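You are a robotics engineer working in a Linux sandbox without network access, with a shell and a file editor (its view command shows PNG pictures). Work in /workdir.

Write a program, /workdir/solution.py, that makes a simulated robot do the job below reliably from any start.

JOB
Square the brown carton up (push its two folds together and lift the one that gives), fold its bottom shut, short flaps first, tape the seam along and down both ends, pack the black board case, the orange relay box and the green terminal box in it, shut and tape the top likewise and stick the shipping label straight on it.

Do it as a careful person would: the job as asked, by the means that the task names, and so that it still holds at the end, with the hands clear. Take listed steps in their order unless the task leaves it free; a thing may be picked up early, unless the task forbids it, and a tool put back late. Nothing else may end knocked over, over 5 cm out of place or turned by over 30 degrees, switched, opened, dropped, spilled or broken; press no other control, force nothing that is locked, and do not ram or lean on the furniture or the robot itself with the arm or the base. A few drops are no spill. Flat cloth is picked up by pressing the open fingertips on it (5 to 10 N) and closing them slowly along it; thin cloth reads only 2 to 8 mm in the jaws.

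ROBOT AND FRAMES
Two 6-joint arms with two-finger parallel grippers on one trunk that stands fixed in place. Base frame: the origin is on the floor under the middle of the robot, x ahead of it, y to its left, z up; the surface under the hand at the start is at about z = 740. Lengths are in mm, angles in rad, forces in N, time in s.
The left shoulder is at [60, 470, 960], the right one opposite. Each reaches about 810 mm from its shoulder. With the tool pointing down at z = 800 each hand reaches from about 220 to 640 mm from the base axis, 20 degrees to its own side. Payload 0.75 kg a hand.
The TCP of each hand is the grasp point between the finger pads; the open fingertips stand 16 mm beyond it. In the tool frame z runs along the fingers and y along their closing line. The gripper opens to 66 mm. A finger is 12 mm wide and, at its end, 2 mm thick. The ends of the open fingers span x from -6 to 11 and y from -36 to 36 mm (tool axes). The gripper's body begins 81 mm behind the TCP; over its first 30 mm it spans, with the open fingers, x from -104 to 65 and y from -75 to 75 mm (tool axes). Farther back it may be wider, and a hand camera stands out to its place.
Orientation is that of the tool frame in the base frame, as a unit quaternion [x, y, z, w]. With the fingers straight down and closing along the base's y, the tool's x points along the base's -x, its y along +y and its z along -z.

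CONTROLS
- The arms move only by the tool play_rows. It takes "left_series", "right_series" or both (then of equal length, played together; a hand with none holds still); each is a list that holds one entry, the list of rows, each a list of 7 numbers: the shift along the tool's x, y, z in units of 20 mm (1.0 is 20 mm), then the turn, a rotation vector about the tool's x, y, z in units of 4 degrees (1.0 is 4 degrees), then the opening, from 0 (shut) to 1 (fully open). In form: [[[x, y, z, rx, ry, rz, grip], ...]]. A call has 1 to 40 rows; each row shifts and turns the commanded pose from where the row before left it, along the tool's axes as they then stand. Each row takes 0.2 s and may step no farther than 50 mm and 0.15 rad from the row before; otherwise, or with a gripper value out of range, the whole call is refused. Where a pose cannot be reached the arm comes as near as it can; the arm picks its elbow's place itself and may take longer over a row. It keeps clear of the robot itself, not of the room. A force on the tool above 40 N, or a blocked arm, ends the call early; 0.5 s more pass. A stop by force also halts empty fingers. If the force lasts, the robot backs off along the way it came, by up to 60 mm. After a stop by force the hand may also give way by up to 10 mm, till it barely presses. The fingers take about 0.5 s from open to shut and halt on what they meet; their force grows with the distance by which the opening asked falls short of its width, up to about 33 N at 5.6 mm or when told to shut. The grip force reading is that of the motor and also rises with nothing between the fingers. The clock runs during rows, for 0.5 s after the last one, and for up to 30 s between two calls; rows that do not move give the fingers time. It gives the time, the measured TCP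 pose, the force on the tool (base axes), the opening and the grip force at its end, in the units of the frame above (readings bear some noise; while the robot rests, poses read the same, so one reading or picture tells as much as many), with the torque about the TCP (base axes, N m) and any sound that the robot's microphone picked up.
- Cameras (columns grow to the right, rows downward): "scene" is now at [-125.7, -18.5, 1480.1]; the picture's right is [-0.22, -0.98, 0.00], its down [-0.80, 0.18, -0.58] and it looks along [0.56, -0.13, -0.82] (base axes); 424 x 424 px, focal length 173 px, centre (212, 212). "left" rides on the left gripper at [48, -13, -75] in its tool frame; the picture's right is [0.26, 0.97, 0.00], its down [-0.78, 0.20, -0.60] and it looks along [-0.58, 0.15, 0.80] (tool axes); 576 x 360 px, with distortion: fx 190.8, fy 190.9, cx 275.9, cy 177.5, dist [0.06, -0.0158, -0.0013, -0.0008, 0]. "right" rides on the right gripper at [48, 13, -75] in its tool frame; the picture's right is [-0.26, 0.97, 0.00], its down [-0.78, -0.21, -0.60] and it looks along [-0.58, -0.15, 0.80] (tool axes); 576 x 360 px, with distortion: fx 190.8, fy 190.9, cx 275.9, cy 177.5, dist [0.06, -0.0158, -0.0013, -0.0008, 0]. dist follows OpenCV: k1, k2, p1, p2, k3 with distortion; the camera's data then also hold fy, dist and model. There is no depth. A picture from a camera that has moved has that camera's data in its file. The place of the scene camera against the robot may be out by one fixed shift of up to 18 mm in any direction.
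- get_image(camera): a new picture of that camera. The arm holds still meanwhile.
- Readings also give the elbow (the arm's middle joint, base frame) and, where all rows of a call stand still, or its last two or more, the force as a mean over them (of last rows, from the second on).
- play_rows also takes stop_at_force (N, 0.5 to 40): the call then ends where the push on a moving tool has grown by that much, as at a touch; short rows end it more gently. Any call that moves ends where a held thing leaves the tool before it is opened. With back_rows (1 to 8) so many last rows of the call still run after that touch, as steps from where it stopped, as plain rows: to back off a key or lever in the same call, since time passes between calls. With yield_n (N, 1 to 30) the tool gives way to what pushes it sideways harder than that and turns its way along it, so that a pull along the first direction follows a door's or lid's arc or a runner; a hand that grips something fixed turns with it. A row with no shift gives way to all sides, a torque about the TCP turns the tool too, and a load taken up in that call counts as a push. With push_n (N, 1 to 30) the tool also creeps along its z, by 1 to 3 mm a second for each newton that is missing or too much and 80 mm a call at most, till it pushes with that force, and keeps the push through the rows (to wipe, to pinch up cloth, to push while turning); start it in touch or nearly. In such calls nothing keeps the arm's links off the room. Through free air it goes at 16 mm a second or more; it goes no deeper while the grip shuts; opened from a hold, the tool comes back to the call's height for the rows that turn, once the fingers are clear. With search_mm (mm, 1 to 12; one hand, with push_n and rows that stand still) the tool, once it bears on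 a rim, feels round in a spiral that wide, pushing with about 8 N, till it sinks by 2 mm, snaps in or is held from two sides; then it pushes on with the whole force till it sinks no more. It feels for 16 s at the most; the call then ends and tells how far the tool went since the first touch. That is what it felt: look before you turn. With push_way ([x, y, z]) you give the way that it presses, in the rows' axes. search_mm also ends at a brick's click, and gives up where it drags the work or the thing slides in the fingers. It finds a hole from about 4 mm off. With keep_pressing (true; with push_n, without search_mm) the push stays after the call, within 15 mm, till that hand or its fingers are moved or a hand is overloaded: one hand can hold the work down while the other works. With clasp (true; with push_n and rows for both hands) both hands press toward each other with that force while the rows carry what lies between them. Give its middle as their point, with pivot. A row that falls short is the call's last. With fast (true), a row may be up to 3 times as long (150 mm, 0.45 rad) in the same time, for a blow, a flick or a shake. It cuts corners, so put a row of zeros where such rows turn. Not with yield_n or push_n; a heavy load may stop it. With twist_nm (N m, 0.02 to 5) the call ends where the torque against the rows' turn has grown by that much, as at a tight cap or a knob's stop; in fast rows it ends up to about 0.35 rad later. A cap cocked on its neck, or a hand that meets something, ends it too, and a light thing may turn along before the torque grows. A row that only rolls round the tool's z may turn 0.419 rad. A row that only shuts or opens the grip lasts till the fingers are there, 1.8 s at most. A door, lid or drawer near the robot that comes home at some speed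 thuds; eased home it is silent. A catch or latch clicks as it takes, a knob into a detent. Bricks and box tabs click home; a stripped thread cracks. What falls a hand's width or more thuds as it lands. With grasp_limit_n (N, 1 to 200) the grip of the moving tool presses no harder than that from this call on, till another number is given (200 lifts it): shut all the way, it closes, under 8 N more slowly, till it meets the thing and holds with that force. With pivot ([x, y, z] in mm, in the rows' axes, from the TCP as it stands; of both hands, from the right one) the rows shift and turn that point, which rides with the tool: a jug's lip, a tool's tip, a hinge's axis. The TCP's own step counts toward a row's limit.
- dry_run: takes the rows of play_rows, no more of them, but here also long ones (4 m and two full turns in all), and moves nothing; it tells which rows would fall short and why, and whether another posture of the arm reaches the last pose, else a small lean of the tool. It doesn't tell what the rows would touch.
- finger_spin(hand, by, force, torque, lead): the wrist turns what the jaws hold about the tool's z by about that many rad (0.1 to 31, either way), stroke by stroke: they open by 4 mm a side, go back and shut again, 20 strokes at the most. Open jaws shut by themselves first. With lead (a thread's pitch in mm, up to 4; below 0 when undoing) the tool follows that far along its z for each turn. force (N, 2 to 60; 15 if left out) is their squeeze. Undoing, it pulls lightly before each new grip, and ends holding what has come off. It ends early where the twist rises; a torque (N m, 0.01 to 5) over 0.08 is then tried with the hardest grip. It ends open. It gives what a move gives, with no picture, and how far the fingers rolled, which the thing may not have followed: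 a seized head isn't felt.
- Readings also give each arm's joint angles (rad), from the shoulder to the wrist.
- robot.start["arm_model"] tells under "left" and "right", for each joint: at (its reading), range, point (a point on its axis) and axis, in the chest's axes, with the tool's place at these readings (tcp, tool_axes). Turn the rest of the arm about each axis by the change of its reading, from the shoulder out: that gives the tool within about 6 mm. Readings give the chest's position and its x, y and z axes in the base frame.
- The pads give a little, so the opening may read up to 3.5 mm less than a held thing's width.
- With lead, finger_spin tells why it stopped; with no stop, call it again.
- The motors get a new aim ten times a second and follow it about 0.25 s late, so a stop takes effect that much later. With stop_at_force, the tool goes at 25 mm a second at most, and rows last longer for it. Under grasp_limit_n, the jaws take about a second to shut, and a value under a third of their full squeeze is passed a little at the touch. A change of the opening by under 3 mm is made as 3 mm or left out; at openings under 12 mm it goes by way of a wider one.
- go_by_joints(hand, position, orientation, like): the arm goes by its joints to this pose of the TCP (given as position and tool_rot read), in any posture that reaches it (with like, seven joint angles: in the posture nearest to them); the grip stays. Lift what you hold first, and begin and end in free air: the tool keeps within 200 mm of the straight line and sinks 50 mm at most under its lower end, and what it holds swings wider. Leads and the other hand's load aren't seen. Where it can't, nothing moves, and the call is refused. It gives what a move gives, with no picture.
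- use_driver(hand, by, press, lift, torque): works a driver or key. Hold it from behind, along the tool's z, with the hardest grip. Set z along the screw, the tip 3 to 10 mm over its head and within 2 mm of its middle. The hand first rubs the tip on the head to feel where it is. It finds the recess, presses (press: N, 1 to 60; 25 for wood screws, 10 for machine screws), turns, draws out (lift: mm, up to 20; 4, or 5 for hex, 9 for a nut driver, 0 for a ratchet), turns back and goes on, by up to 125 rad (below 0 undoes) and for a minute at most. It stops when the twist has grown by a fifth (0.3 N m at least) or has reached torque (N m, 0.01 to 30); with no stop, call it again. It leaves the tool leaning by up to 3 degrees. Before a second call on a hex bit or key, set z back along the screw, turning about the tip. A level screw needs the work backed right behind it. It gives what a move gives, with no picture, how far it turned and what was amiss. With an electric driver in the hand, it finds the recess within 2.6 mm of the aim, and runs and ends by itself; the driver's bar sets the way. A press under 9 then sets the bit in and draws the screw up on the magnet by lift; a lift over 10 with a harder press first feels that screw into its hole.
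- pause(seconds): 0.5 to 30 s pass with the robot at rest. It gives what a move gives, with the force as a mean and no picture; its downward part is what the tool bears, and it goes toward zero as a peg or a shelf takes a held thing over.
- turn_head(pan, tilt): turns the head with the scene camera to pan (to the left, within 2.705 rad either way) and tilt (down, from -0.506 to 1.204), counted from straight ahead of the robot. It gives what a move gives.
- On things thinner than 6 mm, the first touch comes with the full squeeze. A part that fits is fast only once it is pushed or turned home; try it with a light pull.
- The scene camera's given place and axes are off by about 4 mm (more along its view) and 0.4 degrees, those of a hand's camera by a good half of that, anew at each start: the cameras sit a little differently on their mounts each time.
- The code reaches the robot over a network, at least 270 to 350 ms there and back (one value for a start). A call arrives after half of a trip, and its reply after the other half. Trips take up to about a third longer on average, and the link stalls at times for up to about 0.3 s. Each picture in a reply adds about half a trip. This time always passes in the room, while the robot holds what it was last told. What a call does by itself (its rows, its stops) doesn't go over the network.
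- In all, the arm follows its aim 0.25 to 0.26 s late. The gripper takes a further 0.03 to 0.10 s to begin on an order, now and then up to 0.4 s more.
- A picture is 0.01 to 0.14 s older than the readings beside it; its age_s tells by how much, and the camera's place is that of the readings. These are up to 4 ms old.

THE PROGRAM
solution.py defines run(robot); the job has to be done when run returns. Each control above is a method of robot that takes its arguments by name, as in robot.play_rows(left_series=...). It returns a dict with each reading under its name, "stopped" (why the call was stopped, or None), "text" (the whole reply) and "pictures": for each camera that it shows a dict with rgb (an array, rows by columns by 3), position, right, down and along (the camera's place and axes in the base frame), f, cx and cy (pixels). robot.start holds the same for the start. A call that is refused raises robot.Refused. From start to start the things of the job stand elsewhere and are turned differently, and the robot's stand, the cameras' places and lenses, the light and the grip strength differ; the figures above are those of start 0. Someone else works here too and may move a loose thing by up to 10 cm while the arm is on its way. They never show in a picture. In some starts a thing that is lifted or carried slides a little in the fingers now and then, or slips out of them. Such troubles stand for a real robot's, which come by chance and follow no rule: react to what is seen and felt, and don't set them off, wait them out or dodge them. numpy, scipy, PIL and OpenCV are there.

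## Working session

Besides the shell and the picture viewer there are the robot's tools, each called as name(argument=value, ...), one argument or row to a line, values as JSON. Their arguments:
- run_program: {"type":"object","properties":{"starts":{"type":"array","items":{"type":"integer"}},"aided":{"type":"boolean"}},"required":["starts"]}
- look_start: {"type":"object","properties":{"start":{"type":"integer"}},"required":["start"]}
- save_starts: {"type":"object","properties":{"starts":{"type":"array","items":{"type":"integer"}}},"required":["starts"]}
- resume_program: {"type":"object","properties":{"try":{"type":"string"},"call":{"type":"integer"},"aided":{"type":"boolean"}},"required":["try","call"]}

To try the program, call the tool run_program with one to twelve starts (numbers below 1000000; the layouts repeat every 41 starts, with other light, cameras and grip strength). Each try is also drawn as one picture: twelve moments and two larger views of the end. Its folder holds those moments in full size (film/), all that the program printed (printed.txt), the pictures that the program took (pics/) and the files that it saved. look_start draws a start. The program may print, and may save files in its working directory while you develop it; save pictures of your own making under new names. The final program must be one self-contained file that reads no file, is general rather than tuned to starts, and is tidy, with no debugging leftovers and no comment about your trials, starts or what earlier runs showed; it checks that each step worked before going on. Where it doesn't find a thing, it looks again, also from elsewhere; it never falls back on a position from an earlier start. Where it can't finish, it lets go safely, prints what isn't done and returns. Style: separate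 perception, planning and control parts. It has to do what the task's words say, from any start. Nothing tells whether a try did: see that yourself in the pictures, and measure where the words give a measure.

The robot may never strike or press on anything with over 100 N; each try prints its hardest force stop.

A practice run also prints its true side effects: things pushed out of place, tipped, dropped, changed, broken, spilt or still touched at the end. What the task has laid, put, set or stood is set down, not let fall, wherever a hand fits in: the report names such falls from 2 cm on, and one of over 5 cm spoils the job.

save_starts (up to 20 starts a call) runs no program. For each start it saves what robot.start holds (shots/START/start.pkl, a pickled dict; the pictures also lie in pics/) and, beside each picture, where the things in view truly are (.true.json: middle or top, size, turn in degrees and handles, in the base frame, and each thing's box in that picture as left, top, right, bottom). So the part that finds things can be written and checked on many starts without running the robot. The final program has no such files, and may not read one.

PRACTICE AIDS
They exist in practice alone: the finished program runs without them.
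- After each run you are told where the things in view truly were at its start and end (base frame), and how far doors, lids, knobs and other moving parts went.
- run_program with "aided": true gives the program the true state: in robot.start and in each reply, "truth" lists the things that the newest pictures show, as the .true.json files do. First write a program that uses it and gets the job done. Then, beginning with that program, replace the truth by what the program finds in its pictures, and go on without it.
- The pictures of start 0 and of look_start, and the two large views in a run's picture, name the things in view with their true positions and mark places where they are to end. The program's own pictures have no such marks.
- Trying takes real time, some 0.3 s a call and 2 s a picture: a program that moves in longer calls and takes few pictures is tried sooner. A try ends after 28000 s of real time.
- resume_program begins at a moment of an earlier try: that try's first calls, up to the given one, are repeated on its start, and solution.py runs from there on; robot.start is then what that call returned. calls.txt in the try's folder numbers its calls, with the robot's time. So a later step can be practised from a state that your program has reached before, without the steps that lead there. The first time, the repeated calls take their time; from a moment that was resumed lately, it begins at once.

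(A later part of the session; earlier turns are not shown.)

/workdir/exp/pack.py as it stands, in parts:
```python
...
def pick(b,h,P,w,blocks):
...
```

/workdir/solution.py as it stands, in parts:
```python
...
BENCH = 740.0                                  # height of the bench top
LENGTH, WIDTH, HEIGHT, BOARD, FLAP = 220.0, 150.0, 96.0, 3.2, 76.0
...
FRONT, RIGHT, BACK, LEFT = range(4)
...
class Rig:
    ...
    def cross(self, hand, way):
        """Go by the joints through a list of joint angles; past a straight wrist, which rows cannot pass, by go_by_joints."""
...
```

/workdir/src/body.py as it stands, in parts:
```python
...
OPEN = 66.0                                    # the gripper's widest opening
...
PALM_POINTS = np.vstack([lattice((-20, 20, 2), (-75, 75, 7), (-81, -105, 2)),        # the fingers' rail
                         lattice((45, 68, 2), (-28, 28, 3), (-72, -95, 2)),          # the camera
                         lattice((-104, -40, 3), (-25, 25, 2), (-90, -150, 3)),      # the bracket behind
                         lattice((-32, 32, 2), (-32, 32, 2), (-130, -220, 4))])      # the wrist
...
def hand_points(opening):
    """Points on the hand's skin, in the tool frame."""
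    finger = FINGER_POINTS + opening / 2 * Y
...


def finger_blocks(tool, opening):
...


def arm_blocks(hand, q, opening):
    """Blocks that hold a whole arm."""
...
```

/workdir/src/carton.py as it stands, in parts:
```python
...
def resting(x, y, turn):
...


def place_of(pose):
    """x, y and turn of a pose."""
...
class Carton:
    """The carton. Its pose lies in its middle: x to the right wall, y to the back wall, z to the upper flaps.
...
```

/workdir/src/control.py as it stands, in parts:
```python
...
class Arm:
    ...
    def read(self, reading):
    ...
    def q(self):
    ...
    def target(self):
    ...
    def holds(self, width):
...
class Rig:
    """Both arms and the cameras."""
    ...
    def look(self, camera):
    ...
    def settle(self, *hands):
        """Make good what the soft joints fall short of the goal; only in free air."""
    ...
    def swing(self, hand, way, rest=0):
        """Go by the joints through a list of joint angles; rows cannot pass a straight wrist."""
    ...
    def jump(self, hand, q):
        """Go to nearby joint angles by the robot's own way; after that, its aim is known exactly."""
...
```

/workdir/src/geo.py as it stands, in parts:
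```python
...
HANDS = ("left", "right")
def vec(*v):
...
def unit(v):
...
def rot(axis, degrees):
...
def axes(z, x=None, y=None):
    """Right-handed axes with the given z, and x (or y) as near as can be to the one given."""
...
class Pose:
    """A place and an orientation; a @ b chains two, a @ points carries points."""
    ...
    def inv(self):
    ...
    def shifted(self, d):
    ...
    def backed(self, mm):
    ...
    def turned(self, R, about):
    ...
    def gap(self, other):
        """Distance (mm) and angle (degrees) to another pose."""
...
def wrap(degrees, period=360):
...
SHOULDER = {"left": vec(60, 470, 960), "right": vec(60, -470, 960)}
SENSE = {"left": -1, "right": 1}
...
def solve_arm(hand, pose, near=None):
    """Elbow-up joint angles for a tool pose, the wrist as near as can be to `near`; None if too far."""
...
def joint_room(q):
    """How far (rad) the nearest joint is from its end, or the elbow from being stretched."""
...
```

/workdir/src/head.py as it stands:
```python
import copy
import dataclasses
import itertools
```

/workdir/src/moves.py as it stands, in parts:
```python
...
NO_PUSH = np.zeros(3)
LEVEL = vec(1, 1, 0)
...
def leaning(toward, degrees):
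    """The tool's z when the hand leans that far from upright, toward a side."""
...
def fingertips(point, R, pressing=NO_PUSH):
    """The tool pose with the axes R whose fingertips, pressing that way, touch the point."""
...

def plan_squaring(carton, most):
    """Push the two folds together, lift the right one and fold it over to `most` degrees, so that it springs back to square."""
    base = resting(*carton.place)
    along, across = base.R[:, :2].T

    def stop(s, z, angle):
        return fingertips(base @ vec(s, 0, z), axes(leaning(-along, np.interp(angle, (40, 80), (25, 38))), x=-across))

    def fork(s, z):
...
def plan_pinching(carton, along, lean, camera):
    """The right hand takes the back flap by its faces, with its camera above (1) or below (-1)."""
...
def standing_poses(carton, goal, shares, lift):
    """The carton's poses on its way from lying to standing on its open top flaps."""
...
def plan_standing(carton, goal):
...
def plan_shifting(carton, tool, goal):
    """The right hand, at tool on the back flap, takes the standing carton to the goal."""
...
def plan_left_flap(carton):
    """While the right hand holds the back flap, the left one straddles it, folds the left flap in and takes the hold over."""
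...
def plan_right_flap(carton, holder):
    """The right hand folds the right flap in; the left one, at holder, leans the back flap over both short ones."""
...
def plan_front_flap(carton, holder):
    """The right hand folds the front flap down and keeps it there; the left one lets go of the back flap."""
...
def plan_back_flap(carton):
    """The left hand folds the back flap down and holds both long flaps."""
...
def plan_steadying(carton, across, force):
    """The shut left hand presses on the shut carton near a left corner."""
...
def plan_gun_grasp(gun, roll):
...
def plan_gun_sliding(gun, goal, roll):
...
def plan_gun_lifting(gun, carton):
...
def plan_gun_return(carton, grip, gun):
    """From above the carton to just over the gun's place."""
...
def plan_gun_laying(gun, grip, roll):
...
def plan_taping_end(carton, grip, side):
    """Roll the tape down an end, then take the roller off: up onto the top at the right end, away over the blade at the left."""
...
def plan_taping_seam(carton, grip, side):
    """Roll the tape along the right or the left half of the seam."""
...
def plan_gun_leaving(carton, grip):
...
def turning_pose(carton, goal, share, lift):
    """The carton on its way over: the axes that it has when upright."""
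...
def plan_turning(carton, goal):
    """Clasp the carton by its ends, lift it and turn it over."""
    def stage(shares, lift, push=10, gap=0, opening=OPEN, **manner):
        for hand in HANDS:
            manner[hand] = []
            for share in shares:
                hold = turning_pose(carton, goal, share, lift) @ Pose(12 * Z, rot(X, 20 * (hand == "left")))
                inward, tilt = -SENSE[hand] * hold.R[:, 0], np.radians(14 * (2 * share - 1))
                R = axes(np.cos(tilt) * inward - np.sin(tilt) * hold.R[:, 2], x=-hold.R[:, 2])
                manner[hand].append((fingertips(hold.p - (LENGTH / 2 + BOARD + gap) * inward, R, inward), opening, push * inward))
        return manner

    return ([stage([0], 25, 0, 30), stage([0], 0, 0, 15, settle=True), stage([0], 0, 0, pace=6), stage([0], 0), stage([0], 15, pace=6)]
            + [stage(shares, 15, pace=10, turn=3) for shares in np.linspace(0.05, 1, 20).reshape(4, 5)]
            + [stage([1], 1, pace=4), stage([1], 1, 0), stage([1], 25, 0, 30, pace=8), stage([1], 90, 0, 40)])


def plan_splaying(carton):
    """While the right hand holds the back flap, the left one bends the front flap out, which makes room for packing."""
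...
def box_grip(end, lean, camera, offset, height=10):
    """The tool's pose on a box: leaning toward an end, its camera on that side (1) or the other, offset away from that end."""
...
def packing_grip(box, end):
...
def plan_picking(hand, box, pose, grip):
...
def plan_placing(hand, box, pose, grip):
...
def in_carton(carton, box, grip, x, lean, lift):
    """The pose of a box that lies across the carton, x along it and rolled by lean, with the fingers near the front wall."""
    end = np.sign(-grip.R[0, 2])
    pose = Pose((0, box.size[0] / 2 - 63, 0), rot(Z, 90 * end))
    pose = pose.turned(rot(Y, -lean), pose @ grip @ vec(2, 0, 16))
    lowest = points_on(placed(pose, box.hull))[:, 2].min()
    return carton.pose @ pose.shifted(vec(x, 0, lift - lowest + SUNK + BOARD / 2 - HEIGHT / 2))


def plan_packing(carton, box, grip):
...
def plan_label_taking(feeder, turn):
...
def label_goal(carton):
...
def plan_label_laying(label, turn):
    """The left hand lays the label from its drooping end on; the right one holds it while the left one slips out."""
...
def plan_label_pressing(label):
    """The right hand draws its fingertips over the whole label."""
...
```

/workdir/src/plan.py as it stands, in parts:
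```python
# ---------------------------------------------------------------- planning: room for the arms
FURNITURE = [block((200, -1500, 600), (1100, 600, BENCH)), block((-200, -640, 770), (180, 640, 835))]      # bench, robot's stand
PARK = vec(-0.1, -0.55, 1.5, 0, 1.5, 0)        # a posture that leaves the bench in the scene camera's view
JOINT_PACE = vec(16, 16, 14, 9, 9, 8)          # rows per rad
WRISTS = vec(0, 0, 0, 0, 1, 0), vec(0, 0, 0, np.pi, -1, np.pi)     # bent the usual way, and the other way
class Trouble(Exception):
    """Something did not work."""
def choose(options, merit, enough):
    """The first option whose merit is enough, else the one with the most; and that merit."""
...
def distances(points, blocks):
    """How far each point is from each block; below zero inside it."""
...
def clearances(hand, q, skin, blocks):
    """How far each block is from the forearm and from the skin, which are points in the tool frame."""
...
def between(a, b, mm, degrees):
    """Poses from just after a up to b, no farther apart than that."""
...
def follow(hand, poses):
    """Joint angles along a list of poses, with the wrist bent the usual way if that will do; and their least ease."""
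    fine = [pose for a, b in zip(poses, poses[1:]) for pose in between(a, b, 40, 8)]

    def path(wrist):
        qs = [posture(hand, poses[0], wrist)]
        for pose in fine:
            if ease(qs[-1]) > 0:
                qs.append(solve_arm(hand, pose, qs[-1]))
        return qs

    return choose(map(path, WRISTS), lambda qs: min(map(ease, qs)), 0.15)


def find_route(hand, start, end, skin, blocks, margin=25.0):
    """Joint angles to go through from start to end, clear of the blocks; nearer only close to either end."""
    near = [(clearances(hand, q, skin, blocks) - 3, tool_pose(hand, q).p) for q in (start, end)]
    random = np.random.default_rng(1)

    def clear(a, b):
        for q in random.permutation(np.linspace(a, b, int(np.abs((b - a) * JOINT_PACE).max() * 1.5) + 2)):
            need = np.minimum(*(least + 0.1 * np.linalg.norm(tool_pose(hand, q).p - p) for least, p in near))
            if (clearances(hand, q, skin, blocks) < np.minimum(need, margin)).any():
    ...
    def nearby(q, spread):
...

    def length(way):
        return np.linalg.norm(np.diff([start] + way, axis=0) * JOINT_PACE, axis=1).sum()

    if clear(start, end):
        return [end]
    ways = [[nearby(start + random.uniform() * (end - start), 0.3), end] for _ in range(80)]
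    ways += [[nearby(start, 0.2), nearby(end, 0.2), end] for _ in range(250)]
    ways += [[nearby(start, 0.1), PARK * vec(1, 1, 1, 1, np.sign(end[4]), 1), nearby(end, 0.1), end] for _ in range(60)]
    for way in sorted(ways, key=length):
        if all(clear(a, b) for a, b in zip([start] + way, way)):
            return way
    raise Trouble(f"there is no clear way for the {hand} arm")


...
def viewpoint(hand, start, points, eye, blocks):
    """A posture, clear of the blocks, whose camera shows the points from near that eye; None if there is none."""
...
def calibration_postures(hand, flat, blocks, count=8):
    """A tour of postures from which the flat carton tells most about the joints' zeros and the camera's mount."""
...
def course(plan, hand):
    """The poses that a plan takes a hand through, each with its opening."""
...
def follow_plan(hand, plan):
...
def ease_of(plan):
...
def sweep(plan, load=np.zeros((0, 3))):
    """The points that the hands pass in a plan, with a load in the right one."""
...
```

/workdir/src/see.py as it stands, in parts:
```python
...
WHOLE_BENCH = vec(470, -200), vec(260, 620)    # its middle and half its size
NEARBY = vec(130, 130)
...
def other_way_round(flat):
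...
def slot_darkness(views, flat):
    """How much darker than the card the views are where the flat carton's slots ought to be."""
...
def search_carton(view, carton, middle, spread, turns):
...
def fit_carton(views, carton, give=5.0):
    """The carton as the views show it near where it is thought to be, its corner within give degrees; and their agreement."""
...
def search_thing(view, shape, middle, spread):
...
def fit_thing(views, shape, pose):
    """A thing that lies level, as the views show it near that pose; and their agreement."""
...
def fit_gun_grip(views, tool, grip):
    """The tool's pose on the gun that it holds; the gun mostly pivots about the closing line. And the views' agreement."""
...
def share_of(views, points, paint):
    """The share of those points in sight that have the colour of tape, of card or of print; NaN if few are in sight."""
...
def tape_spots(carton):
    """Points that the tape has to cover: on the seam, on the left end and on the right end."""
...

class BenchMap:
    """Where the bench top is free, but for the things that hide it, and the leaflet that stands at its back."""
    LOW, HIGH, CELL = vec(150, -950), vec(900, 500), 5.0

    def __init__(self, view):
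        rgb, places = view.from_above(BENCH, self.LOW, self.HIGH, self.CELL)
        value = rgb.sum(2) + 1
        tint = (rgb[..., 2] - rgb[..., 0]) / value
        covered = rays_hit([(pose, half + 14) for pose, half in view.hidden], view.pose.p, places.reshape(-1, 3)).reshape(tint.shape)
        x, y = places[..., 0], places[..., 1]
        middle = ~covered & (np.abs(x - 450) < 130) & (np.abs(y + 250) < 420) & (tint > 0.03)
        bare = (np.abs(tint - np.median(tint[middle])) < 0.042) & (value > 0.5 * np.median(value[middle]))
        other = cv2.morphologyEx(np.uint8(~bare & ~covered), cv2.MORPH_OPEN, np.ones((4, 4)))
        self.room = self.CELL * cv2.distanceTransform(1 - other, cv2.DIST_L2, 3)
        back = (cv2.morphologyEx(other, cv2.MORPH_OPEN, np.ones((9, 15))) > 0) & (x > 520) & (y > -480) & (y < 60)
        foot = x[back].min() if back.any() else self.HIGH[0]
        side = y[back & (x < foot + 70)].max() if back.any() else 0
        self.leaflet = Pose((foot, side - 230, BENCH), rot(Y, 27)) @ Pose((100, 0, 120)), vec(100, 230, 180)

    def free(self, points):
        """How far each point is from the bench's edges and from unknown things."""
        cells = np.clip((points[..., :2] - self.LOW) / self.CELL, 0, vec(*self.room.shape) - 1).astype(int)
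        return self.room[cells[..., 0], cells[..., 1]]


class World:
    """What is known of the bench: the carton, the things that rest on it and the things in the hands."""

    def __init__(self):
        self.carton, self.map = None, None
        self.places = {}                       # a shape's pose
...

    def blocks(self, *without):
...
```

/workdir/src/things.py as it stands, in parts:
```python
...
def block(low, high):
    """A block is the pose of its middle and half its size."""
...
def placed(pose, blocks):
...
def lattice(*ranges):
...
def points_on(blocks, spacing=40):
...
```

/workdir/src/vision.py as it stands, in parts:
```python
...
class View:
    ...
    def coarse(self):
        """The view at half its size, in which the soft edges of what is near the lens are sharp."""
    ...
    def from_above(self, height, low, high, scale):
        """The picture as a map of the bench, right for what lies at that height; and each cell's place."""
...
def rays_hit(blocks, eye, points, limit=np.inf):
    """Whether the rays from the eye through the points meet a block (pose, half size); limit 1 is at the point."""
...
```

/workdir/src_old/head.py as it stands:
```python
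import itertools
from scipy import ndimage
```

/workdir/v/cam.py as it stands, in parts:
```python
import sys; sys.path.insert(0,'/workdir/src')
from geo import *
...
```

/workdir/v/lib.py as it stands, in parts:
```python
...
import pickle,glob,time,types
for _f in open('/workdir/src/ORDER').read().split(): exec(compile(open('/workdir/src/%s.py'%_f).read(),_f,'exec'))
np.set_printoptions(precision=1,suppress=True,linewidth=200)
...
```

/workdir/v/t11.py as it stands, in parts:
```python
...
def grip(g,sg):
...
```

```bash
cd /workdir && grep -n "search_carton\|BenchMap\|share_of" v/t1[0-5].py | cut -c1-260; grep -c "short by" runs/057*/log.txt; python3 - <<'EOF'
import re
p='/workdir/src/plan.py'; s=open(p).read()
s=s.replace('''    return choose(map(path, WRISTS), lambda qs: min(map(ease, qs)), 0.15)''','''    usual, other = ((qs, min(map(ease, qs))) for qs in map(path, WRISTS))
    return other if usual[1] < min(0.15, other[1] - 0.02) else usual''')
s=s.replace('''PARK = vec(-0.1, -0.55, 1.5, 0, 1.5, 0)        # a posture that leaves the bench in the scene camera's view
''','''PARK = vec(-0.1, -0.55, 1.5, 0, 1.5, 0)        # a posture that leaves the bench in the scene camera's view
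''')
s=s.replace('''[nearby(start, 0.1), PARK * vec(1, 1, 1, 1, np.sign(end[4]), 1), nearby(end, 0.1), end]''','''[nearby(start, 0.1), hub(end), nearby(end, 0.1), end]''')
s=s.replace('''def find_route(''','''def hub(q):
    """A posture high above the bench, with the wrist bent a little the same way as in q."""
    return vec(-0.1, -0.4, 1.9, 0, 0.4 * np.sign(q[4]), 0)


def find_route(''')
open(p,'w').write(s)
p='/workdir/src/moves.py'; s=open(p).read()
s=s.replace("    end = np.sign(-grip.R[0, 2])\n    pose = Pose((0, box.size[0] / 2 - 63, 0), rot(Z, 90 * end))","    pose = Pose((0, box.size[0] / 2 - 63, 0), rot(Z, 90 * np.sign(grip.R[0, 0])))")
s=s.replace('''def plan_squaring(carton, most):''','''def plan_dragging(hand, spot, start, end):
    """A hand presses on a spot of the flat carton and draws it along."""
    first, last = (resting(*place) @ spot for place in (start, end))
    home = LEVEL * (SHOULDER[hand] - (first + last) / 2)
    R = axes(leaning(unit(home), np.interp(np.linalg.norm(home), (420, 620), (15, 42))), x=SENSE[hand] * np.cross(home, Z))
    way = [fingertips(resting(*place) @ spot, R, -Z) for place in np.linspace(start, end, 5)]
    return [{hand: (way[0].shifted(70 * Z), 0)}, {hand: [way[0].shifted(14 * Z), way[0], -8 * Z], "pace": 8},
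            {hand: way[1:], "pace": 10}, {hand: [NO_PUSH, way[-1].shifted(70 * Z)], "pace": 12}]


def together(plans):
    return [functools.reduce(dict.__or__, stages) for stages in zip(*plans)]


def squared(carton):
    """What squaring makes of a lying carton."""
    return carton.but(place=place_of(resting(*carton.place) @ Pose(np.interp(carton.angle, (15, 75), (40, 0)) * X)), angle=88)


def plan_squaring(carton, most=143):''')
open(p,'w').write(s)
open('/workdir/src/head.py','w').write("import copy\nimport dataclasses\nimport functools\nimport itertools\n\nimport cv2\nimport numpy as np\nfrom scipy.spatial.transform import Rotation\n")
p='/workdir/src/geo.py'; s=open(p).read(); s=s[s.index('# ------'):]; open(p,'w').write(s)
open('/workdir/src/ORDER','w').write("head geo carton things body vision see plan moves layout control eyes hands job\n")
EOF
grep -ln "src/geo\|from geo" v/*.py | head -30
```

```text
1
v/cam.py
v/fit1.py
v/track2.py
```

```bash
cd /workdir && grep "short by" runs/057*/log.txt | cut -c1-400; sed -i "s|^import sys; sys.path.insert(0,'/workdir/src')|import sys; exec(open('/workdir/src/head.py').read()); exec(open('/workdir/src/geo.py').read())|; /^from geo import/d" v/cam.py
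cat > src/layout.py <<'EOF'
# ---------------------------------------------------------------- planning: where things go
# Places (x, y, turn) at which both arms work best; the nearest one that this bench has room for is taken.
FLAT_SPOT, WORK_SPOT, PACK_SPOT = vec(410, -150, -80), vec(385, -158, -65), vec(385, -255, -110)
SHARED_SPOT, GUN_SPOT = vec(335, -35, 155), vec(460, -600, 0)
TURNING_SHIFT = vec(0, -50, 0)
BOX_GRIPS = [box_grip(*manner) for manner in itertools.product((1, -1), (15, 25, 35, 45), (1, -1), (0, -12))]
GUN_POINTS = GUN_GRIP.inv() @ points_on(GUN.hull)


def around(place, *ranges):
    """Places on a lattice about this one, the nearest first."""
    steps = lattice(*ranges)
    return place + steps[np.argsort(np.linalg.norm(steps * vec(1, 1, 2), axis=1), kind="stable")]


def low(*clouds):
    """Those points that are low enough to meet a thing on the bench."""
    cloud = np.vstack(clouds)
    return cloud[cloud[:, 2] < BENCH + 110]


def room_for(shape, pose, cloud):
    return distances(cloud, placed(pose, shape.hull)).min()


def squaring_sweep(flat, work):
    lying, standing = squared(flat), Carton(work, BOTTOM_UP, 88)
    body = lying.pose.inv() @ points_on(lying.blocks())
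    return low(sweep(plan_squaring(flat)), points_on(flat.blocks()),
               *(pose @ body for pose in standing_poses(lying, standing, np.linspace(0, 1, 6), 0)))


def shifting_sweep(carton, start, end):
    return low(*(points_on(carton.but(place=place).blocks()) for place in np.linspace(start, end, 9)))


def turned_over(carton):
    return Carton(carton.place + TURNING_SHIFT, UPRIGHT, 90)


def turning_sweep(carton):
    goal = turned_over(carton)
    body = goal.pose.inv() @ points_on(goal.blocks())
    return low(sweep(plan_turning(carton, goal)), *(turning_pose(carton, goal, share, 0) @ body for share in np.linspace(0, 1, 13)))


def plan_taping(carton, grip=GUN_GRIP):
    return (plan_taping_end(carton, grip, RIGHT) + plan_taping_seam(carton, grip, RIGHT) + plan_taping_seam(carton, grip, LEFT)
            + plan_taping_end(carton, grip, LEFT) + plan_gun_leaving(carton, grip))


def choose_gun_roll(gun, carton):
    """How far the hand has to lean to take the gun, so that its wrist lasts through the taping; and the arm's ease then."""
    return choose((6, 9, 12, 15), lambda roll: ease_of(plan_gun_grasp(gun, roll) + plan_gun_lifting(gun, carton)), 0.1)


def choose_label_turn(feeder, carton, blocks):
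    """From how far to the left the hand had best take the label; and its room then."""
    def merit(turn):
        taking = plan_label_taking(feeder, turn)
        path, room = follow_plan("left", taking + plan_label_laying(label_goal(carton), turn))
        return min(200 * room, clearances("left", path[0], hand_points(24), blocks).min(), distances(sweep(taking), blocks).min())

    return choose((0, 20, 35), merit, 25)


def grasp_merit(hand, tool, blocks):
    """How well a hand can take or leave a box at this pose: above 0 it can."""
    path, room = follow(hand, [tool.shifted(65 * Z), tool])
    if room < 0.08:
        return -1.0
    clear = min(clearances(hand, path[-1], hand_points(OPEN), blocks).min(), clearances(hand, path[-1], PALM_POINTS, FURNITURE).min())
    return min(100 * room, 2 * clear - 6, np.degrees(path[-1][2]) - 45, 25) + 15 * (-tool.R[2, 2] - 1) - 5 * (path[-1][4] < 0)


def choose_packing_grip(box, pose, blocks):
    return choose((packing_grip(box, end) for end in (1, -1)), lambda grip: grasp_merit("right", pose @ grip, blocks), 15)


class Layout:
    """Where the carton is squared, worked on and packed on this bench, where the gun rests, and the room that all this takes."""

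    def __init__(self, world):
        self.world = world
        self.fixed = placed(world.places[FEEDER], FEEDER.hull) + [world.map.leaflet]
        self.work, _ = choose(around(WORK_SPOT, (-45, 30, 6), (-30, 0, 3), (-10, 0, 3)), self.work_merit, 15)
        self.flat, _ = choose(around(FLAT_SPOT, (-40, 20, 4), (-30, 15, 4), (-10, 10, 3)), self.flat_merit, 15)
        self.pack, _ = choose(around(PACK_SPOT, (-20, 40, 4), (0, 0, 1), (0, 0, 1)), self.pack_merit, 15)
        upright = Carton(self.work, UPRIGHT, 90)
        self.taken = low(squaring_sweep(Carton(self.flat), self.work), turning_sweep(Carton(self.work, BOTTOM_UP, 90, SHUT_FLAPS)),
                         shifting_sweep(upright, self.work, self.pack))

    def merit(self, cloud, carton, overhang):
        """The room (mm) that a cloud of points leaves to what stays put, or less if the carton overhangs the bench too far."""
        base = points_on(carton.blocks())
        base = base[base[:, 2] < BENCH + 10]
        return min(distances(cloud, self.fixed).min(), 15 + overhang + self.world.map.free(base).min())

    def work_merit(self, place):
        bottom_up, shut = Carton(place, BOTTOM_UP, 90, SHUT_FLAPS), Carton(place, UPRIGHT, 90, SHUT_FLAPS)
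        merit = self.merit(low(turning_sweep(bottom_up), sweep(plan_taping(shut), GUN_POINTS)), shut, 25)
        return merit if merit < 0 else min(merit, choose_label_turn(self.world.places[FEEDER], shut, shut.blocks())[1])

    def flat_merit(self, place):
        return self.merit(squaring_sweep(Carton(place), self.work), Carton(place), 35)

    def pack_merit(self, place):
        carton = Carton(place, UPRIGHT, 90)
        return self.merit(shifting_sweep(carton, self.work, place), carton, 15)

    def suits(self, flat):
        """Whether the flat carton can be squared where it lies."""
        return (np.abs(flat.place - self.flat) < (20, 20, 8)).all() and self.flat_merit(flat.place) > self.flat_merit(self.flat).clip(max=15) - 8

    def choose_drag(self, flat):
        """The next stroke that brings the flat carton nearer to its place: its plan and where it ends."""
        rest = np.r_[self.flat[:2] - flat.place[:2], wrap(self.flat[2] - flat.place[2])]
        rest /= max(1, abs(rest[2]) / 40)
        spots, blocks = lattice((-70, 220, 6), (-80, 80, 3), (7, 7, 1)), self.world.blocks(Carton) + self.fixed

        def strokes(hand, end):
            for spot in spots:
                plan, ends = plan_dragging(hand, spot, flat.place, end), np.array([resting(*p) @ spot for p in (flat.place, end)])
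                path, room = follow_plan(hand, plan)
                if (room > 0.15 and min(q[2] for q in path) > 0.9 and self.world.map.free(ends).min() > 20
                        and distances(sweep(plan), blocks).min() > 8):
                    yield plan, ends

        for share in (1, 0.5, 0.25):
            end = flat.place + share * rest
            pairs = itertools.product(*(strokes(hand, end) for hand in HANDS))
            pair, apart = choose(pairs, lambda pair: (pair[0][1] - pair[1][1])[:, 1].min()
                                 - np.linalg.norm((pair[0][1] + pair[1][1])[0] / 2 - flat.pose.p), 200)
            if apart > 60:
                return together([plan for plan, _ in pair]), end
        for share in (1, 0.5):
            end = flat.place + share * rest * LEVEL
            single, _ = choose((stroke for hand in HANDS for stroke in strokes(hand, end)),
                               lambda stroke: -np.linalg.norm(stroke[1][0] - flat.pose.p), 0)
            if single:
                return single[0], end
        raise Trouble("no hand can drag the flat carton")

    def choose_gun_rest(self, gun):
        """A place for the gun that is out of the way and from which it can be worked: where it lies, if that will do."""
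        carton, others = Carton(self.work, BOTTOM_UP, 90, SHUT_FLAPS), self.world.blocks(GUN) + self.fixed

        def merit(pose):
            hull = placed(pose, GUN.hull)
            room = min(distances(self.taken, hull).min() - 25, self.world.map.free(points_on(hull)).min() + 15)
            if room < 0 or pose is gun:
                return min(room, 200 * choose_gun_roll(pose, carton)[1])
            way = np.vstack([step @ points_on(GUN.hull) for step in between(gun, pose, 30, 10)])
            return min(room, 200 * choose_gun_roll(pose, carton)[1], distances(way, others).min() + 15)

        places = around(GUN_SPOT, (-40, 40, 5), (-40, 80, 4), (-10, 10, 3))
        return choose([gun] + [resting(*place) for place in places], merit, 15)[0]

    def choose_move(self, box, places, wanted):
        """A hand, a grip and a goal for moving a box to the first free one of the places that is wanted; None if there is none."""
        pose, blocks = self.world.places[box], self.world.blocks(box) + self.fixed
        picks = [(grasp_merit(hand, pose @ grip, blocks), hand, grip) for hand in HANDS for grip in BOX_GRIPS]
        picks = sorted((pick for pick in picks if pick[0] > 0), key=lambda pick: -pick[0])[:10]
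        if not picks:
            raise Trouble(f"no hand can take the {box.name}")

        def options():
            for place in places:
                goal = resting(*place)
                points = goal @ points_on(box.hull)
                if self.world.map.free(points).min() > -12 and distances(points, blocks).min() > 28 and wanted(goal):
                    yield from ((merit, hand, grip, goal @ Pose(R=rot(Z, turn))) for merit, hand, grip in picks for turn in (0, 180))

        best, merit = choose(options(), lambda o: min(o[0], grasp_merit(o[1], o[3] @ o[2], blocks)), min(12, picks[0][0]))
        return best[1:] if merit > 0 else None

    def choose_handing(self, box):
        """A move that takes a box to where the right hand can take it for packing, and the left one can reach."""
        blocks = self.world.blocks(box) + self.fixed
        return self.choose_move(box, around(SHARED_SPOT, (-30, 90, 9), (-60, 60, 9), (-40, 40, 5)),
                                lambda goal: choose_packing_grip(box, goal, blocks)[1] > 10)

    def choose_parking(self, box, cloud):
        """A move that takes a box out of a cloud of points, or else to where the other hand can."""
        x, y, _ = place_of(self.world.places[box])
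        places = lattice((290, 590, 11), (-50, 370, 15), (0, 150, 6))
        places = places[np.argsort(np.hypot(places[:, 0] - x, places[:, 1] - y), kind="stable")]
        return self.choose_move(box, places, lambda goal: room_for(box, goal, cloud) > 25) or self.choose_handing(box)
EOF
python3 - <<'EOF'
p='/workdir/src/see.py'; s=open(p).read()
a=s.index('class BenchMap:'); b=s.index('class World:')
s=s[:a]+'''class BenchMap:
    """The bench top as a view shows it round the things that hide it, and the leaflet that stands at its back."""
    LOW, HIGH, CELL = vec(100, -1000), vec(900, 550), 5.0

    def __init__(self, view):
        rgb, places = view.from_above(BENCH, self.LOW, self.HIGH, self.CELL)
        value = rgb.sum(2) + 1
        tint = (rgb[..., 2] - rgb[..., 0]) / value
        covered = rays_hit([(pose, half + 14) for pose, half in view.hidden], view.pose.p, places.reshape(-1, 3)).reshape(tint.shape)
        x, y = places[..., 0], places[..., 1]
        middle = ~covered & (np.abs(x - 450) < 130) & (np.abs(y + 250) < 420) & (tint > 0.03)
        bare = (np.abs(tint - np.median(tint[middle])) < 0.042) & (value > 0.5 * np.median(value[middle]))
        other = cv2.morphologyEx(np.uint8(~bare & ~covered), cv2.MORPH_OPEN, np.ones((9, 15))) > 0
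        back = other & (x > 520) & (y > -480) & (y < 60)
        foot = x[back].min() if back.any() else self.HIGH[0]
        side = y[back & (x < foot + 70)].max() if back.any() else 0
        self.leaflet = Pose((foot, side - 230, BENCH), rot(Y, 27)) @ Pose((100, 0, 120)), vec(100, 230, 180)
        _, patches = cv2.connectedComponents(cv2.morphologyEx(np.uint8(bare & ~covered), cv2.MORPH_OPEN, np.ones((5, 5))))
        top = np.isin(patches, patches[middle & (patches > 0)])
        self.edges = ConvexHull(places[top][:, :2]).equations

    def free(self, points):
        """How far each point lies within the bench's edges."""
        return -(points[:, :2] @ self.edges[:, :2].T + self.edges[:, 2]).max(1)


'''+s[b:]
open(p,'w').write(s)
p='/workdir/src/head.py'; s=open(p).read().replace("from scipy.spatial.transform","from scipy.spatial import ConvexHull\nfrom scipy.spatial.transform"); open(p,'w').write(s)
EOF
cat > src/eyes.py <<'EOF'
# ---------------------------------------------------------------- control: looking
THINGS = (FEEDER, GUN) + BOXES


class Eyes:
    """Takes pictures and keeps what is known of the bench up to date with them."""

    def __init__(self, rig, world):
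        self.rig, self.world = rig, world

    def seeing(self, view, *wanted):
        """The view, knowing that the arms and all known things but the wanted ones may stand in its way."""
        view = copy.copy(view)
        view.hidden = self.world.blocks(*wanted)
        for hand, arm in self.rig.arms.items():
            view.hidden += finger_blocks(arm.pose, arm.gap) if hand == view.camera else arm_blocks(hand, arm.q, arm.gap)
            view.hidden += self.world.load(hand, arm.pose, *wanted)
        return view

    def views(self, cameras, *wanted):
        return [self.seeing(self.rig.look(camera), *wanted) for camera in cameras]

    def flat_carton(self, view):
        """Search a view of the whole bench for the flat carton."""
        carton, likeness = search_carton(self.seeing(view, Carton), Carton(np.zeros(3)), *WHOLE_BENCH, np.arange(-180, 0, 8.0))
        if likeness > 0.55:
            self.world.carton = carton
        return likeness > 0.55

    def calibrate(self, views):
        """Learn the joints' zeros and the cameras' mounts from views of the flat carton, and which way round that lies."""
        parts, flat, agreements = calibrate(views, self.world.carton)
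        close = [view for view in views if view.camera != "scene"]
        if slot_darkness(close, other_way_round(flat)) > slot_darkness(close, flat):
            parts, flat, agreements = calibrate(views, other_way_round(flat))
        if np.percentile(agreements, 15) < 0.5:
            raise Trouble("the views of the flat carton do not agree")
        for camera, (zero, self.rig.mounts[camera]) in parts.items():
            if camera in HANDS:
                self.rig.arms[camera].calibrate(zero)
        self.world.carton = flat

    def bench(self):
        self.world.map = BenchMap(*self.views(["scene"]))

    def carton(self, view, guesses, give=5.0):
        """Find the carton in a view, near one of the states that it may be in."""
        view = self.seeing(view, Carton)

        def starts():
            yield from guesses
            for guess in guesses:
                yield search_carton(view, guess, guess.place[:2], NEARBY, guess.place[2] + np.arange(-48, 49, 8))[0]

        (carton, _), agree = choose((fit_carton([view], start, give) for start in starts()), lambda fit: fit[1], 0.7)
        if agree > 0.5:
            self.world.carton = carton
        return agree > 0.5

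    def thing(self, view, shape):
        """Find a thing on the bench in a view: near where it was, else anywhere."""
        view, last = self.seeing(view, shape), self.world.places.get(shape)
        regions = [WHOLE_BENCH] if last is None else [(last.p[:2], NEARBY), WHOLE_BENCH]
        (pose, _), likeness = choose((search_thing(view, shape, *region) for region in regions), lambda found: found[1], 0.6)
        if likeness > 0.6:
            fitted, agree = fit_thing([view], shape, pose)
            self.world.places[shape] = fitted if agree > 0.5 else pose
        return likeness > 0.6

    def closely(self, shape, hand):
        """Whether a hand's camera shows a thing about where it was; it is then known more exactly."""
        pose, agree = fit_thing(self.views([hand], shape), shape, self.world.places[shape])
        if agree > 0.55:
            self.world.places[shape] = pose
        return agree > 0.55

    def gun_grip(self):
        """The right tool's pose on the gun in its fingers."""
        own = self.rig.look("right").coarse()
        grip, agree = fit_gun_grip(self.views(["scene", "left"], GUN) + [own], self.rig.arms["right"].pose, self.world.loads["right"][1])
        if agree > 0.35:
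            self.world.loads["right"] = GUN, grip
        return self.world.loads["right"][1]

    def share(self, camera, points, paint, *wanted):
        return share_of(self.views([camera], *wanted), points, paint)
EOF
cat > src/hands.py <<'EOF'
# ---------------------------------------------------------------- control: moving through the room
LOW_THINGS = block((200, -1500, 600), (1100, 600, BENCH + 60))          # what may lie on the bench unseen
FAR_THINGS = block((600, -1500, 600), (1100, 600, BENCH + 270))         # and stand at its back


class Hands:
    """Takes the arms through plans, and through free air to where those begin."""

    def __init__(self, rig, world):
        self.rig, self.world, self.arms = rig, world, rig.arms

    def obstacles(self, hand):
        other = self.arms["left" if hand == "right" else "right"]
        return (FURNITURE + [LOW_THINGS, self.world.map.leaflet if self.world.map else FAR_THINGS] + self.world.blocks()
                + arm_blocks(other.hand, other.goal, other.gap) + self.world.load(other.hand, other.target))

    def travel(self, hand, q, margin=25, rest=0):
        arm, blocks = self.arms[hand], self.obstacles(hand)
        skin = np.vstack([hand_points(arm.gap)] + [points_on([item]) for item in self.world.load(hand, Pose())])
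        if arm.goal[4] * q[4] < 0:
            self.rig.swing(hand, find_route(hand, arm.goal, hub(arm.goal), skin, blocks, margin))
            self.rig.jump(hand, hub(q))
        self.rig.swing(hand, find_route(hand, arm.goal, q, skin, blocks, margin), rest)

    def park(self, *hands):
        for arm in map(self.arms.get, hands):
            if not np.allclose(arm.goal, PARK, atol=0.1):
                self.travel(arm.hand, PARK, 40)
            if not arm.exact:
                self.rig.jump(arm.hand, PARK + 0.05 * np.eye(6)[4])

    def approach(self, plan, hands=HANDS):
        """Bring the hands to where a plan begins, in postures that last through it."""
        hands = [hand for hand in hands if course(plan[:1], hand)]
        for hand in hands:
            (path, room), opening = follow_plan(hand, plan), course(plan, hand)[0][1]
            if room <= 0:
                raise Trouble(f"the {hand} arm cannot reach all the way")
            if hand not in self.world.loads and opening != self.arms[hand].opening:
                self.rig.move(**{hand: opening})
            self.travel(hand, path[0])
        self.rig.settle(*hands)

    def perform(self, plan):
        for stage in plan:
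            self.rig.move(**stage)

    def run(self, plan):
        self.approach(plan)
        self.perform(plan[1:])

    def point_camera(self, hand, points, eye):
        """Show some points to a free hand's camera, from near that eye; whether that can be done."""
        q = viewpoint(hand, self.arms[hand].goal, points, eye, self.obstacles(hand))
        if q is not None:
            self.rig.move(**{hand: OPEN})
            self.travel(hand, q, rest=1)
        return q is not None

    def back_off(self, hand, mm=60):
        """Stop pushing, open the fingers a little if they hold something, and draw the hand back."""
        arm = self.arms[hand]
        if arm.gap > arm.opening + 1:
            self.rig.move(**{hand: (arm.gap + 27, NO_PUSH)}, rest=1)
        self.world.loads.pop(hand, None)
        ways = ([arm.target.backed(15 * share), arm.target.backed(mm * share).shifted(mm * (1 - share) * Z)] for share in (1, 0.5, 0))
        way, _ = choose(ways, lambda way: joint_room(solve_arm(hand, way[-1], arm.goal)), 0.02)
        self.rig.move(**{hand: [(way[0], NO_PUSH), way[1]]}, pace=10)
EOF
python3 - <<'EOF'
p='/workdir/src/see.py'; s=open(p).read()
s+='''
    def load(self, hand, tool, *without):
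        """The blocks of what a hand holds when its tool is there."""
        shape, grip = self.loads.get(hand, (None, None))
        return [] if shape is None or shape in without else placed(tool @ grip.inv(), shape.hull)
'''
open(p,'w').write(s)
EOF
cat > src/job.py <<'EOF'
# ---------------------------------------------------------------- control: the job
class Job:
    """The steps of the job. Each looks first, so that it can be tried again from whatever state a failure has left."""

    def __init__(self, robot):
        self.rig, self.world = Rig(robot), World()
        self.eyes, self.hands = Eyes(self.rig, self.world), Hands(self.rig, self.world)
        self.left, self.right = self.rig.arms.values()
        self.layout = None
        self.gun_home = None           # where the gun belongs

    def steps(self):
        return ([("find the carton and learn the arms", self.calibrate), ("find the other things", self.survey),
                 ("square the carton up", self.square_up), ("stand it bottom up", self.stand_up),
                 ("fold its bottom shut", self.shut), ("tape its bottom", self.tape), ("turn it over", self.turn_over),
                 ("open it wide", self.open_wide)] + [(f"pack the {box.name}", functools.partial(self.pack, box)) for box in BOXES]
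                + [("fold its top shut", self.shut), ("tape its top", self.tape), ("put the tape gun back", self.put_gun_back),
                   ("stick the label on", self.stick_label), ("clear the hands", lambda: self.hands.park(*HANDS))])

    def run(self):
        steps = self.steps()
        for index, (_, step) in enumerate(steps):
            try:
                self.persist(step, "right", "left")
            except Trouble:
                return print("Not done:", "; ".join(what for what, _ in steps[index:]))
        print("The carton is packed, taped and labelled.")

    def persist(self, action, *hands, tries=4):
        """Try an action till it works; after each failure these hands let go and withdraw."""
        for left in reversed(range(tries)):
            try:
                return action()
            except Trouble as trouble:
                print("Trouble:", trouble)
                for way_out, hand in itertools.chain(*(((self.unload, hand), (self.hands.back_off, hand)) for hand in hands),
                                                     ((self.hands.park, hand) for hand in hands)):
                    with contextlib.suppress(Trouble):
                        way_out(hand)
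                if not left:
                    raise

    def unload(self, hand):
        """Set down what a hand still holds."""
        shape, grip = self.world.loads.get(hand, (None, None))
        if shape is GUN and self.right.holds(22):
            self.rig.move(right=(self.right.target.shifted(60 * Z), GUN_WEIGHT), pace=8)
            self.lay_gun_down()
        elif shape in BOXES and self.rig.arms[hand].holds(shape.size[1]):
            self.rig.move(**{hand: self.rig.arms[hand].target.shifted(50 * Z)}, pace=10)
            self.set_box_down(hand, shape, self.taken_from)

    # ---- looking for things
    def find(self, name, spot, hands):
        """Look till spot(view) has found it: with the scene camera, again with these hands out of the way, then with theirs."""
        if spot(self.rig.look("scene")):
            return
        self.hands.park(*hands)
        if spot(self.rig.look("scene")):
            return
        for hand in hands:
            for aside in (0, 250, 450):
                middle = vec(450, -100 - SENSE[hand] * aside, BENCH)
                if (self.hands.point_camera(hand, middle + lattice((-130, 130, 2), (-130, 130, 2), (0, 0, 1)), middle + vec(-60, 0, 330))
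                        and spot(self.rig.look(hand))):
                    return
            self.hands.park(hand)
        raise Trouble(f"the {name} is not to be seen")

    def idle(self):
        """The hands that neither hold nor press anything."""
        return [hand for hand, arm in self.rig.arms.items()
                if not (hand in self.world.loads or arm.push.any() or arm.gap > arm.opening + 1)]

    def find_thing(self, shape):
        self.find(shape.name, lambda view: self.eyes.thing(view, shape), self.idle())
        return self.world.places[shape]

    def find_carton(self, *guesses, give=5.0):
        guesses = guesses or [self.world.carton]
        self.world.carton = guesses[0]
        self.find("carton", lambda view: self.eyes.carton(view, guesses, give), self.idle())
        return self.world.carton

    def aim(self, planner, look):
        """Go to where a plan begins and look again, till what it is for is seen where the plan has it. Gives the plan."""
        plan = planner()
        for _ in range(4):
            self.hands.approach(plan)
            look()
            plan = planner()
            if all((vec(*self.rig.arms[hand].target.gap(course(plan, hand)[0][0])) < (20, 12)).all() for hand in HANDS if hand in plan[0]):
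                return plan
        raise Trouble("a thing does not stay in its place")

    def aim_at(self, shape, hand, planner):
        return self.aim(lambda: planner(self.world.places[shape]), lambda: self.eyes.closely(shape, hand) or self.find_thing(shape))

    def aim_at_carton(self, planner):
        return self.aim(lambda: planner(self.world.carton), self.find_carton)

    def calibrate(self):
        self.hands.park(*HANDS)
        self.find("flat carton", self.eyes.flat_carton, HANDS)
        views = self.eyes.views(["scene"], Carton)
        for hand in HANDS:
            for q in calibration_postures(hand, self.world.carton, self.hands.obstacles(hand)):
                self.hands.travel(hand, q, margin=50, rest=1)
                views += self.eyes.views([hand], Carton)
            self.hands.park(hand)
        self.eyes.calibrate(views)

    def survey(self):
        self.find_carton()
        for shape in THINGS:
            self.find_thing(shape)
        self.hands.park(*HANDS)
        self.eyes.bench()
        self.layout = Layout(self.world)

    # ---- small things
    def pick_box(self, hand, box, grip):
        """Take a box with that grip, or the same from its other end if it has been turned."""
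        first = self.world.places[box]

        def planner(pose):
            self.taken_from = pose @ Pose(R=rot(Z, 180 * int(pose.R[:, 0] @ first.R[:, 0] < 0)))
            if grasp_merit(hand, self.taken_from @ grip, self.world.blocks(box)) < -0.5:
                raise Trouble(f"the {box.name} is out of the {hand} hand's reach")
            return plan_picking(hand, box, self.taken_from, grip)

        self.hands.perform(self.aim_at(box, hand, planner))
        self.world.loads[hand] = box, grip
        del self.world.places[box]

    def set_box_down(self, hand, box, goal):
        self.hands.run(plan_placing(hand, box, goal, self.world.loads[hand][1]))
        del self.world.loads[hand]
        self.world.places[box] = goal

    def move_box(self, box, choose_move, good):
        """Move a box, from hand to hand if need be, till its place is good."""
        for _ in range(4):
            if good(self.find_thing(box)):
                return
            move = choose_move()
            if move is None:
                break
            hand, grip, goal = move
            self.pick_box(hand, box, grip)
            self.set_box_down(hand, box, goal)
            self.hands.park(hand)
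        raise Trouble(f"there is no good place for the {box.name}")

    def make_room(self, cloud):
        """Move the gun and the boxes out of a cloud of points."""
        whole = np.vstack([cloud, self.layout.taken])
        if room_for(GUN, self.find_thing(GUN), cloud) < 25:
            self.slide_gun(self.layout.choose_gun_rest(self.world.places[GUN], whole))
        for box in sorted((box for box in BOXES if box in self.world.places), key=lambda box: -self.world.places[box].p[1]):
            self.persist(lambda: self.move_box(box, lambda: self.layout.choose_parking(box, whole),
                                               lambda pose: room_for(box, pose, cloud) > 12), *HANDS, tries=3)

    def grasp_gun(self, planner):
        """The plan for a move of the gun, with the hand at its beginning."""
        plan = self.aim_at(GUN, "right", planner)
        self.gun_home = self.gun_home or self.world.places[GUN]
        return plan

    def slide_gun(self, goal):
        for _ in range(3):
            mm, degrees = self.find_thing(GUN).gap(goal)
            if mm < 15 and degrees < 6:
                return
            self.hands.perform(self.grasp_gun(lambda gun: plan_gun_sliding(gun, goal, 0)))
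            self.world.places[GUN] = goal
            self.hands.park("right")
        raise Trouble("the tape gun does not slide to its place")

    def take_gun(self):
        self.slide_gun(self.layout.choose_gun_rest(self.find_thing(GUN), self.layout.taken))
        self.gun_roll, _ = choose_gun_roll(self.world.places[GUN], self.world.carton)
        plan = self.grasp_gun(lambda gun: plan_gun_grasp(gun, self.gun_roll) + plan_gun_lifting(gun, self.world.carton))
        self.hands.perform(plan[:-2])
        self.gun_rest = self.world.places.pop(GUN)
        self.world.loads["right"] = GUN, GUN_GRIP
        self.hands.perform(plan[-2:])

    def lay_gun_down(self):
        grip = self.world.loads["right"][1]
        self.hands.perform(plan_gun_return(self.world.carton, grip, self.gun_rest))
        self.hands.perform(plan_gun_laying(self.gun_rest, self.eyes.gun_grip(), self.gun_roll))
        del self.world.loads["right"]
        self.world.places[GUN] = self.gun_rest

    def put_gun_back(self):
        self.slide_gun(self.gun_home)

    # ---- the carton
    def drag(self):
        """Drag the flat carton to where it can be squared."""
        for _ in range(8):
            flat = self.find_carton()
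            if self.layout.suits(flat):
                return self.make_room(np.vstack([self.layout.taken, squaring_sweep(flat, self.layout.work)]))
            self.make_room(np.vstack([self.layout.taken, shifting_sweep(flat, flat.place, self.layout.flat)]))
            plan, end = self.layout.choose_drag(self.find_carton())
            self.hands.approach(plan)
            if self.find_carton().pose.gap(flat.pose)[0] < 15:
                self.hands.perform(plan[1:])
                self.world.carton = flat.but(place=end)
            self.hands.park(*HANDS)
        raise Trouble("the flat carton does not come to its place")

    def square_up(self):
        carton = self.world.carton
        carton = self.find_carton(carton, *(carton.but(angle=angle) for angle in (2, 25, 50, 75)), give=10)
        if carton.angle < 10:
            self.drag()
        most = 143 if carton.angle < 55 else min(165, 143 + 1.5 * (88 - carton.angle))

        def planner(carton):
            if carton.angle < 10 and not self.layout.suits(carton):
                raise Trouble("the flat carton has been moved")
            return plan_squaring(carton, most)

        if carton.angle < 76:
            self.hands.perform(self.aim_at_carton(planner))
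            self.hands.park("left")
            carton = self.find_carton(squared(self.world.carton), self.world.carton, give=10)
        if abs(carton.angle - 90) > 14:
            raise Trouble(f"the carton's corner stands at {carton.angle:.0f} degrees")

    def stand_up(self):
        carton = self.world.carton
        standing = carton.but(place=self.layout.work, stance=BOTTOM_UP)
        if self.find_carton(carton, standing).stance == LYING:
            self.hands.perform(self.aim_at_carton(lambda lying: plan_standing(lying, standing)))
            if self.find_carton(standing, carton).stance == LYING:
                raise Trouble("the carton still lies")

    def bring_carton(self, place, *pinch):
        """Take the standing carton by its back flap, unless it is held so already, and bring it to a place."""
        if not self.right.holds(BOARD):
            self.find_carton()
            self.hands.perform(self.aim_at_carton(lambda carton: plan_pinching(carton, *pinch)))
        for _ in range(3):
            carton = self.find_carton()
            goal = carton.but(place=place)
            if (vec(*carton.pose.gap(goal.pose)) < (12, 4)).all():
                return carton
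            self.hands.perform(plan_shifting(carton, self.right.target, goal))
            self.world.carton = goal
        raise Trouble("the carton does not come to its place")

    def shut(self):
        """Fold the upper flaps in, the short ones first; the left hand is left pressing the long ones down."""
        def folded(**flaps):
            upper = dict(zip(("front", "right", "back", "left"), self.world.carton.upper)) | flaps
            return self.find_carton(self.world.carton.but(angle=90, upper=tuple(upper.values())), give=2)

        pinch = (25, 52, 1) if self.world.carton.stance == BOTTOM_UP else (20, 45, -1)
        self.hands.run(plan_left_flap(self.bring_carton(self.layout.work, *pinch)))
        self.hands.back_off("right", 50)
        self.hands.run(plan_right_flap(folded(left=92, back=0), self.left.target))
        self.hands.run(plan_front_flap(folded(right=90, back=38), self.left.target))
        self.hands.run(plan_back_flap(folded(front=90, back=20)))
        self.hands.back_off("right", 90)
        folded(back=90)
        self.check_pressing()

    def check_pressing(self):
        if abs(self.left.pose.p[2] - self.left.target.p[2]) > 15:
            raise Trouble("the flaps do not lie flat")

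    def tape(self):
        """Tape down the right end, along the seam and down the left end."""
        if not self.left.push.any():
            self.find_carton(self.world.carton, self.world.carton.but(upper=(45, 80, 45, 80)))
            self.hands.perform(self.aim_at_carton(plan_holding))
            self.check_pressing()
        self.persist(self.take_gun, "right", tries=3)
        carton = self.find_carton(self.world.carton.but(upper=SHUT_FLAPS), give=2)
        self.hands.perform(plan_taping_end(carton, self.eyes.gun_grip(), RIGHT))
        self.hands.perform(plan_taping_seam(carton, self.eyes.gun_grip(), RIGHT))
        self.hands.back_off("left", 75)
        carton = self.find_carton(give=2)
        self.hands.run(plan_steadying(carton, 62, 18))
        self.hands.perform(plan_taping_seam(carton, self.world.loads["right"][1], LEFT))
        grip = self.eyes.gun_grip()
        self.hands.perform(plan_taping_end(carton, grip, LEFT) + plan_gun_leaving(carton, grip))
        self.hands.back_off("left", 75)
        self.lay_gun_down()
        self.check_tape()

    def check_tape(self):
        carton = self.find_carton(give=2)
        seam, *ends = tape_spots(carton)
        shares = {"seam": self.eyes.share("scene", seam, "tape", Carton)}
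        for hand, spots in zip(HANDS, ends):
            if self.hands.point_camera(hand, spots, carton.top @ vec(240 * SENSE[hand], 0, 40)):
                shares[hand + " end"] = self.eyes.share(hand, spots, "tape", Carton)
        for where, share in shares.items():
            if share < 0.5:
                raise Trouble(f"there is no tape on the {where}")

    def turn_over(self):
        carton = self.world.carton
        if carton.stance == BOTTOM_UP and self.find_carton(carton, turned_over(carton)).stance == BOTTOM_UP:
            self.make_room(turning_sweep(self.world.carton))
            self.hands.perform(self.aim_at_carton(lambda carton: plan_turning(carton, turned_over(carton))))
            if self.find_carton(turned_over(self.world.carton), self.world.carton).stance == BOTTOM_UP:
                raise Trouble("the carton has not turned over")

    def open_wide(self):
        """Bend the front flap out, and bring the carton to where the right hand can reach into it."""
        self.hands.park("left")
        carton = self.world.carton
        if self.find_carton(carton, carton.but(upper=(-32, 0, 0, 0))).upper[FRONT] > -20:
            self.hands.run(plan_splaying(self.bring_carton(self.layout.work, -30, 25, -1)))
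            self.world.carton = self.world.carton.but(upper=(-32, 0, 0, 0))
            self.hands.park("left")
        if self.bring_carton(self.layout.pack, -30, 25, -1).upper[FRONT] > -15:
            raise Trouble("the front flap does not stay out")
        self.hands.back_off("right")

    def pack(self, box):
        def packing(pose):
            return choose_packing_grip(box, pose, self.world.blocks(box) + self.layout.fixed)

        if self.find_carton().pose.gap(self.world.carton.but(place=self.layout.pack).pose)[0] > 30:
            self.open_wide()
        self.move_box(box, lambda: self.layout.choose_handing(box), lambda pose: packing(pose)[1] > 3)
        grip = packing(self.world.places[box])[0]
        self.pick_box("right", box, grip)
        self.hands.perform(self.aim_at_carton(lambda carton: plan_packing(carton, box, grip)))
        del self.world.loads["right"]
        lid = in_carton(self.world.carton, box, grip, SLOTS[box][0], 0, 0) @ (box.size * lattice((-0.3, 0.3, 5), (-0.2, 0.2, 3), (1, 1, 1)))
        if self.eyes.share("right", lid, "print") < 0.3:
            self.hands.park("right")
            if self.eyes.thing(self.rig.look("scene"), box):
                raise Trouble(f"the {box.name} is not in the carton")

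    def stick_label(self):
        carton, feeder = self.find_carton(), self.find_thing(FEEDER)
        turn, _ = choose_label_turn(feeder, carton, carton.blocks())
        plan = self.aim(lambda: plan_label_taking(self.world.places[FEEDER], turn) + plan_label_laying(label_goal(carton), turn),
                        lambda: self.find_thing(FEEDER))
        self.hands.perform(plan[:len(plan_label_taking(feeder, turn))])
        goal = label_goal(self.find_carton())
        plan = plan_label_laying(goal, turn)
        self.hands.approach(plan, ["right"])
        self.hands.perform(plan)
        self.hands.run(plan_steadying(self.world.carton, -45, 12))
        self.hands.perform(plan_label_pressing(goal))
        self.hands.back_off("left")


def run(robot):
    Job(robot).run()
EOF
sed -i 's/^import copy/import contextlib\nimport copy/' src/head.py
python3 - <<'EOF'
p='/workdir/src/layout.py'; s=open(p).read()
s=s.replace('''    def choose_gun_rest(self, gun):
        """A place for the gun that is out of the way and from which it can be worked: where it lies, if that will do."""''','''    def choose_gun_rest(self, gun, cloud):
        """A place for the gun, out of a cloud of points, from which it can be worked: where it lies, if that will do."""''').replace("distances(self.taken, hull).min() - 25","distances(cloud, hull).min() - 15")
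open(p,'w').write(s)
EOF
timeout 100 python3 -c "
import sys; sys.path.insert(0,'v'); import lib; print('ok')"
```

```text
#22 R(278 -228 914) e(7 8 20)7 F(3 3 6) g29.9  right hand out of reach, approached as far as the arm can: row 23 (row 23: the arm would meet the robot's body; short by 12.0 mm and 0.052 rad) 
ok
```

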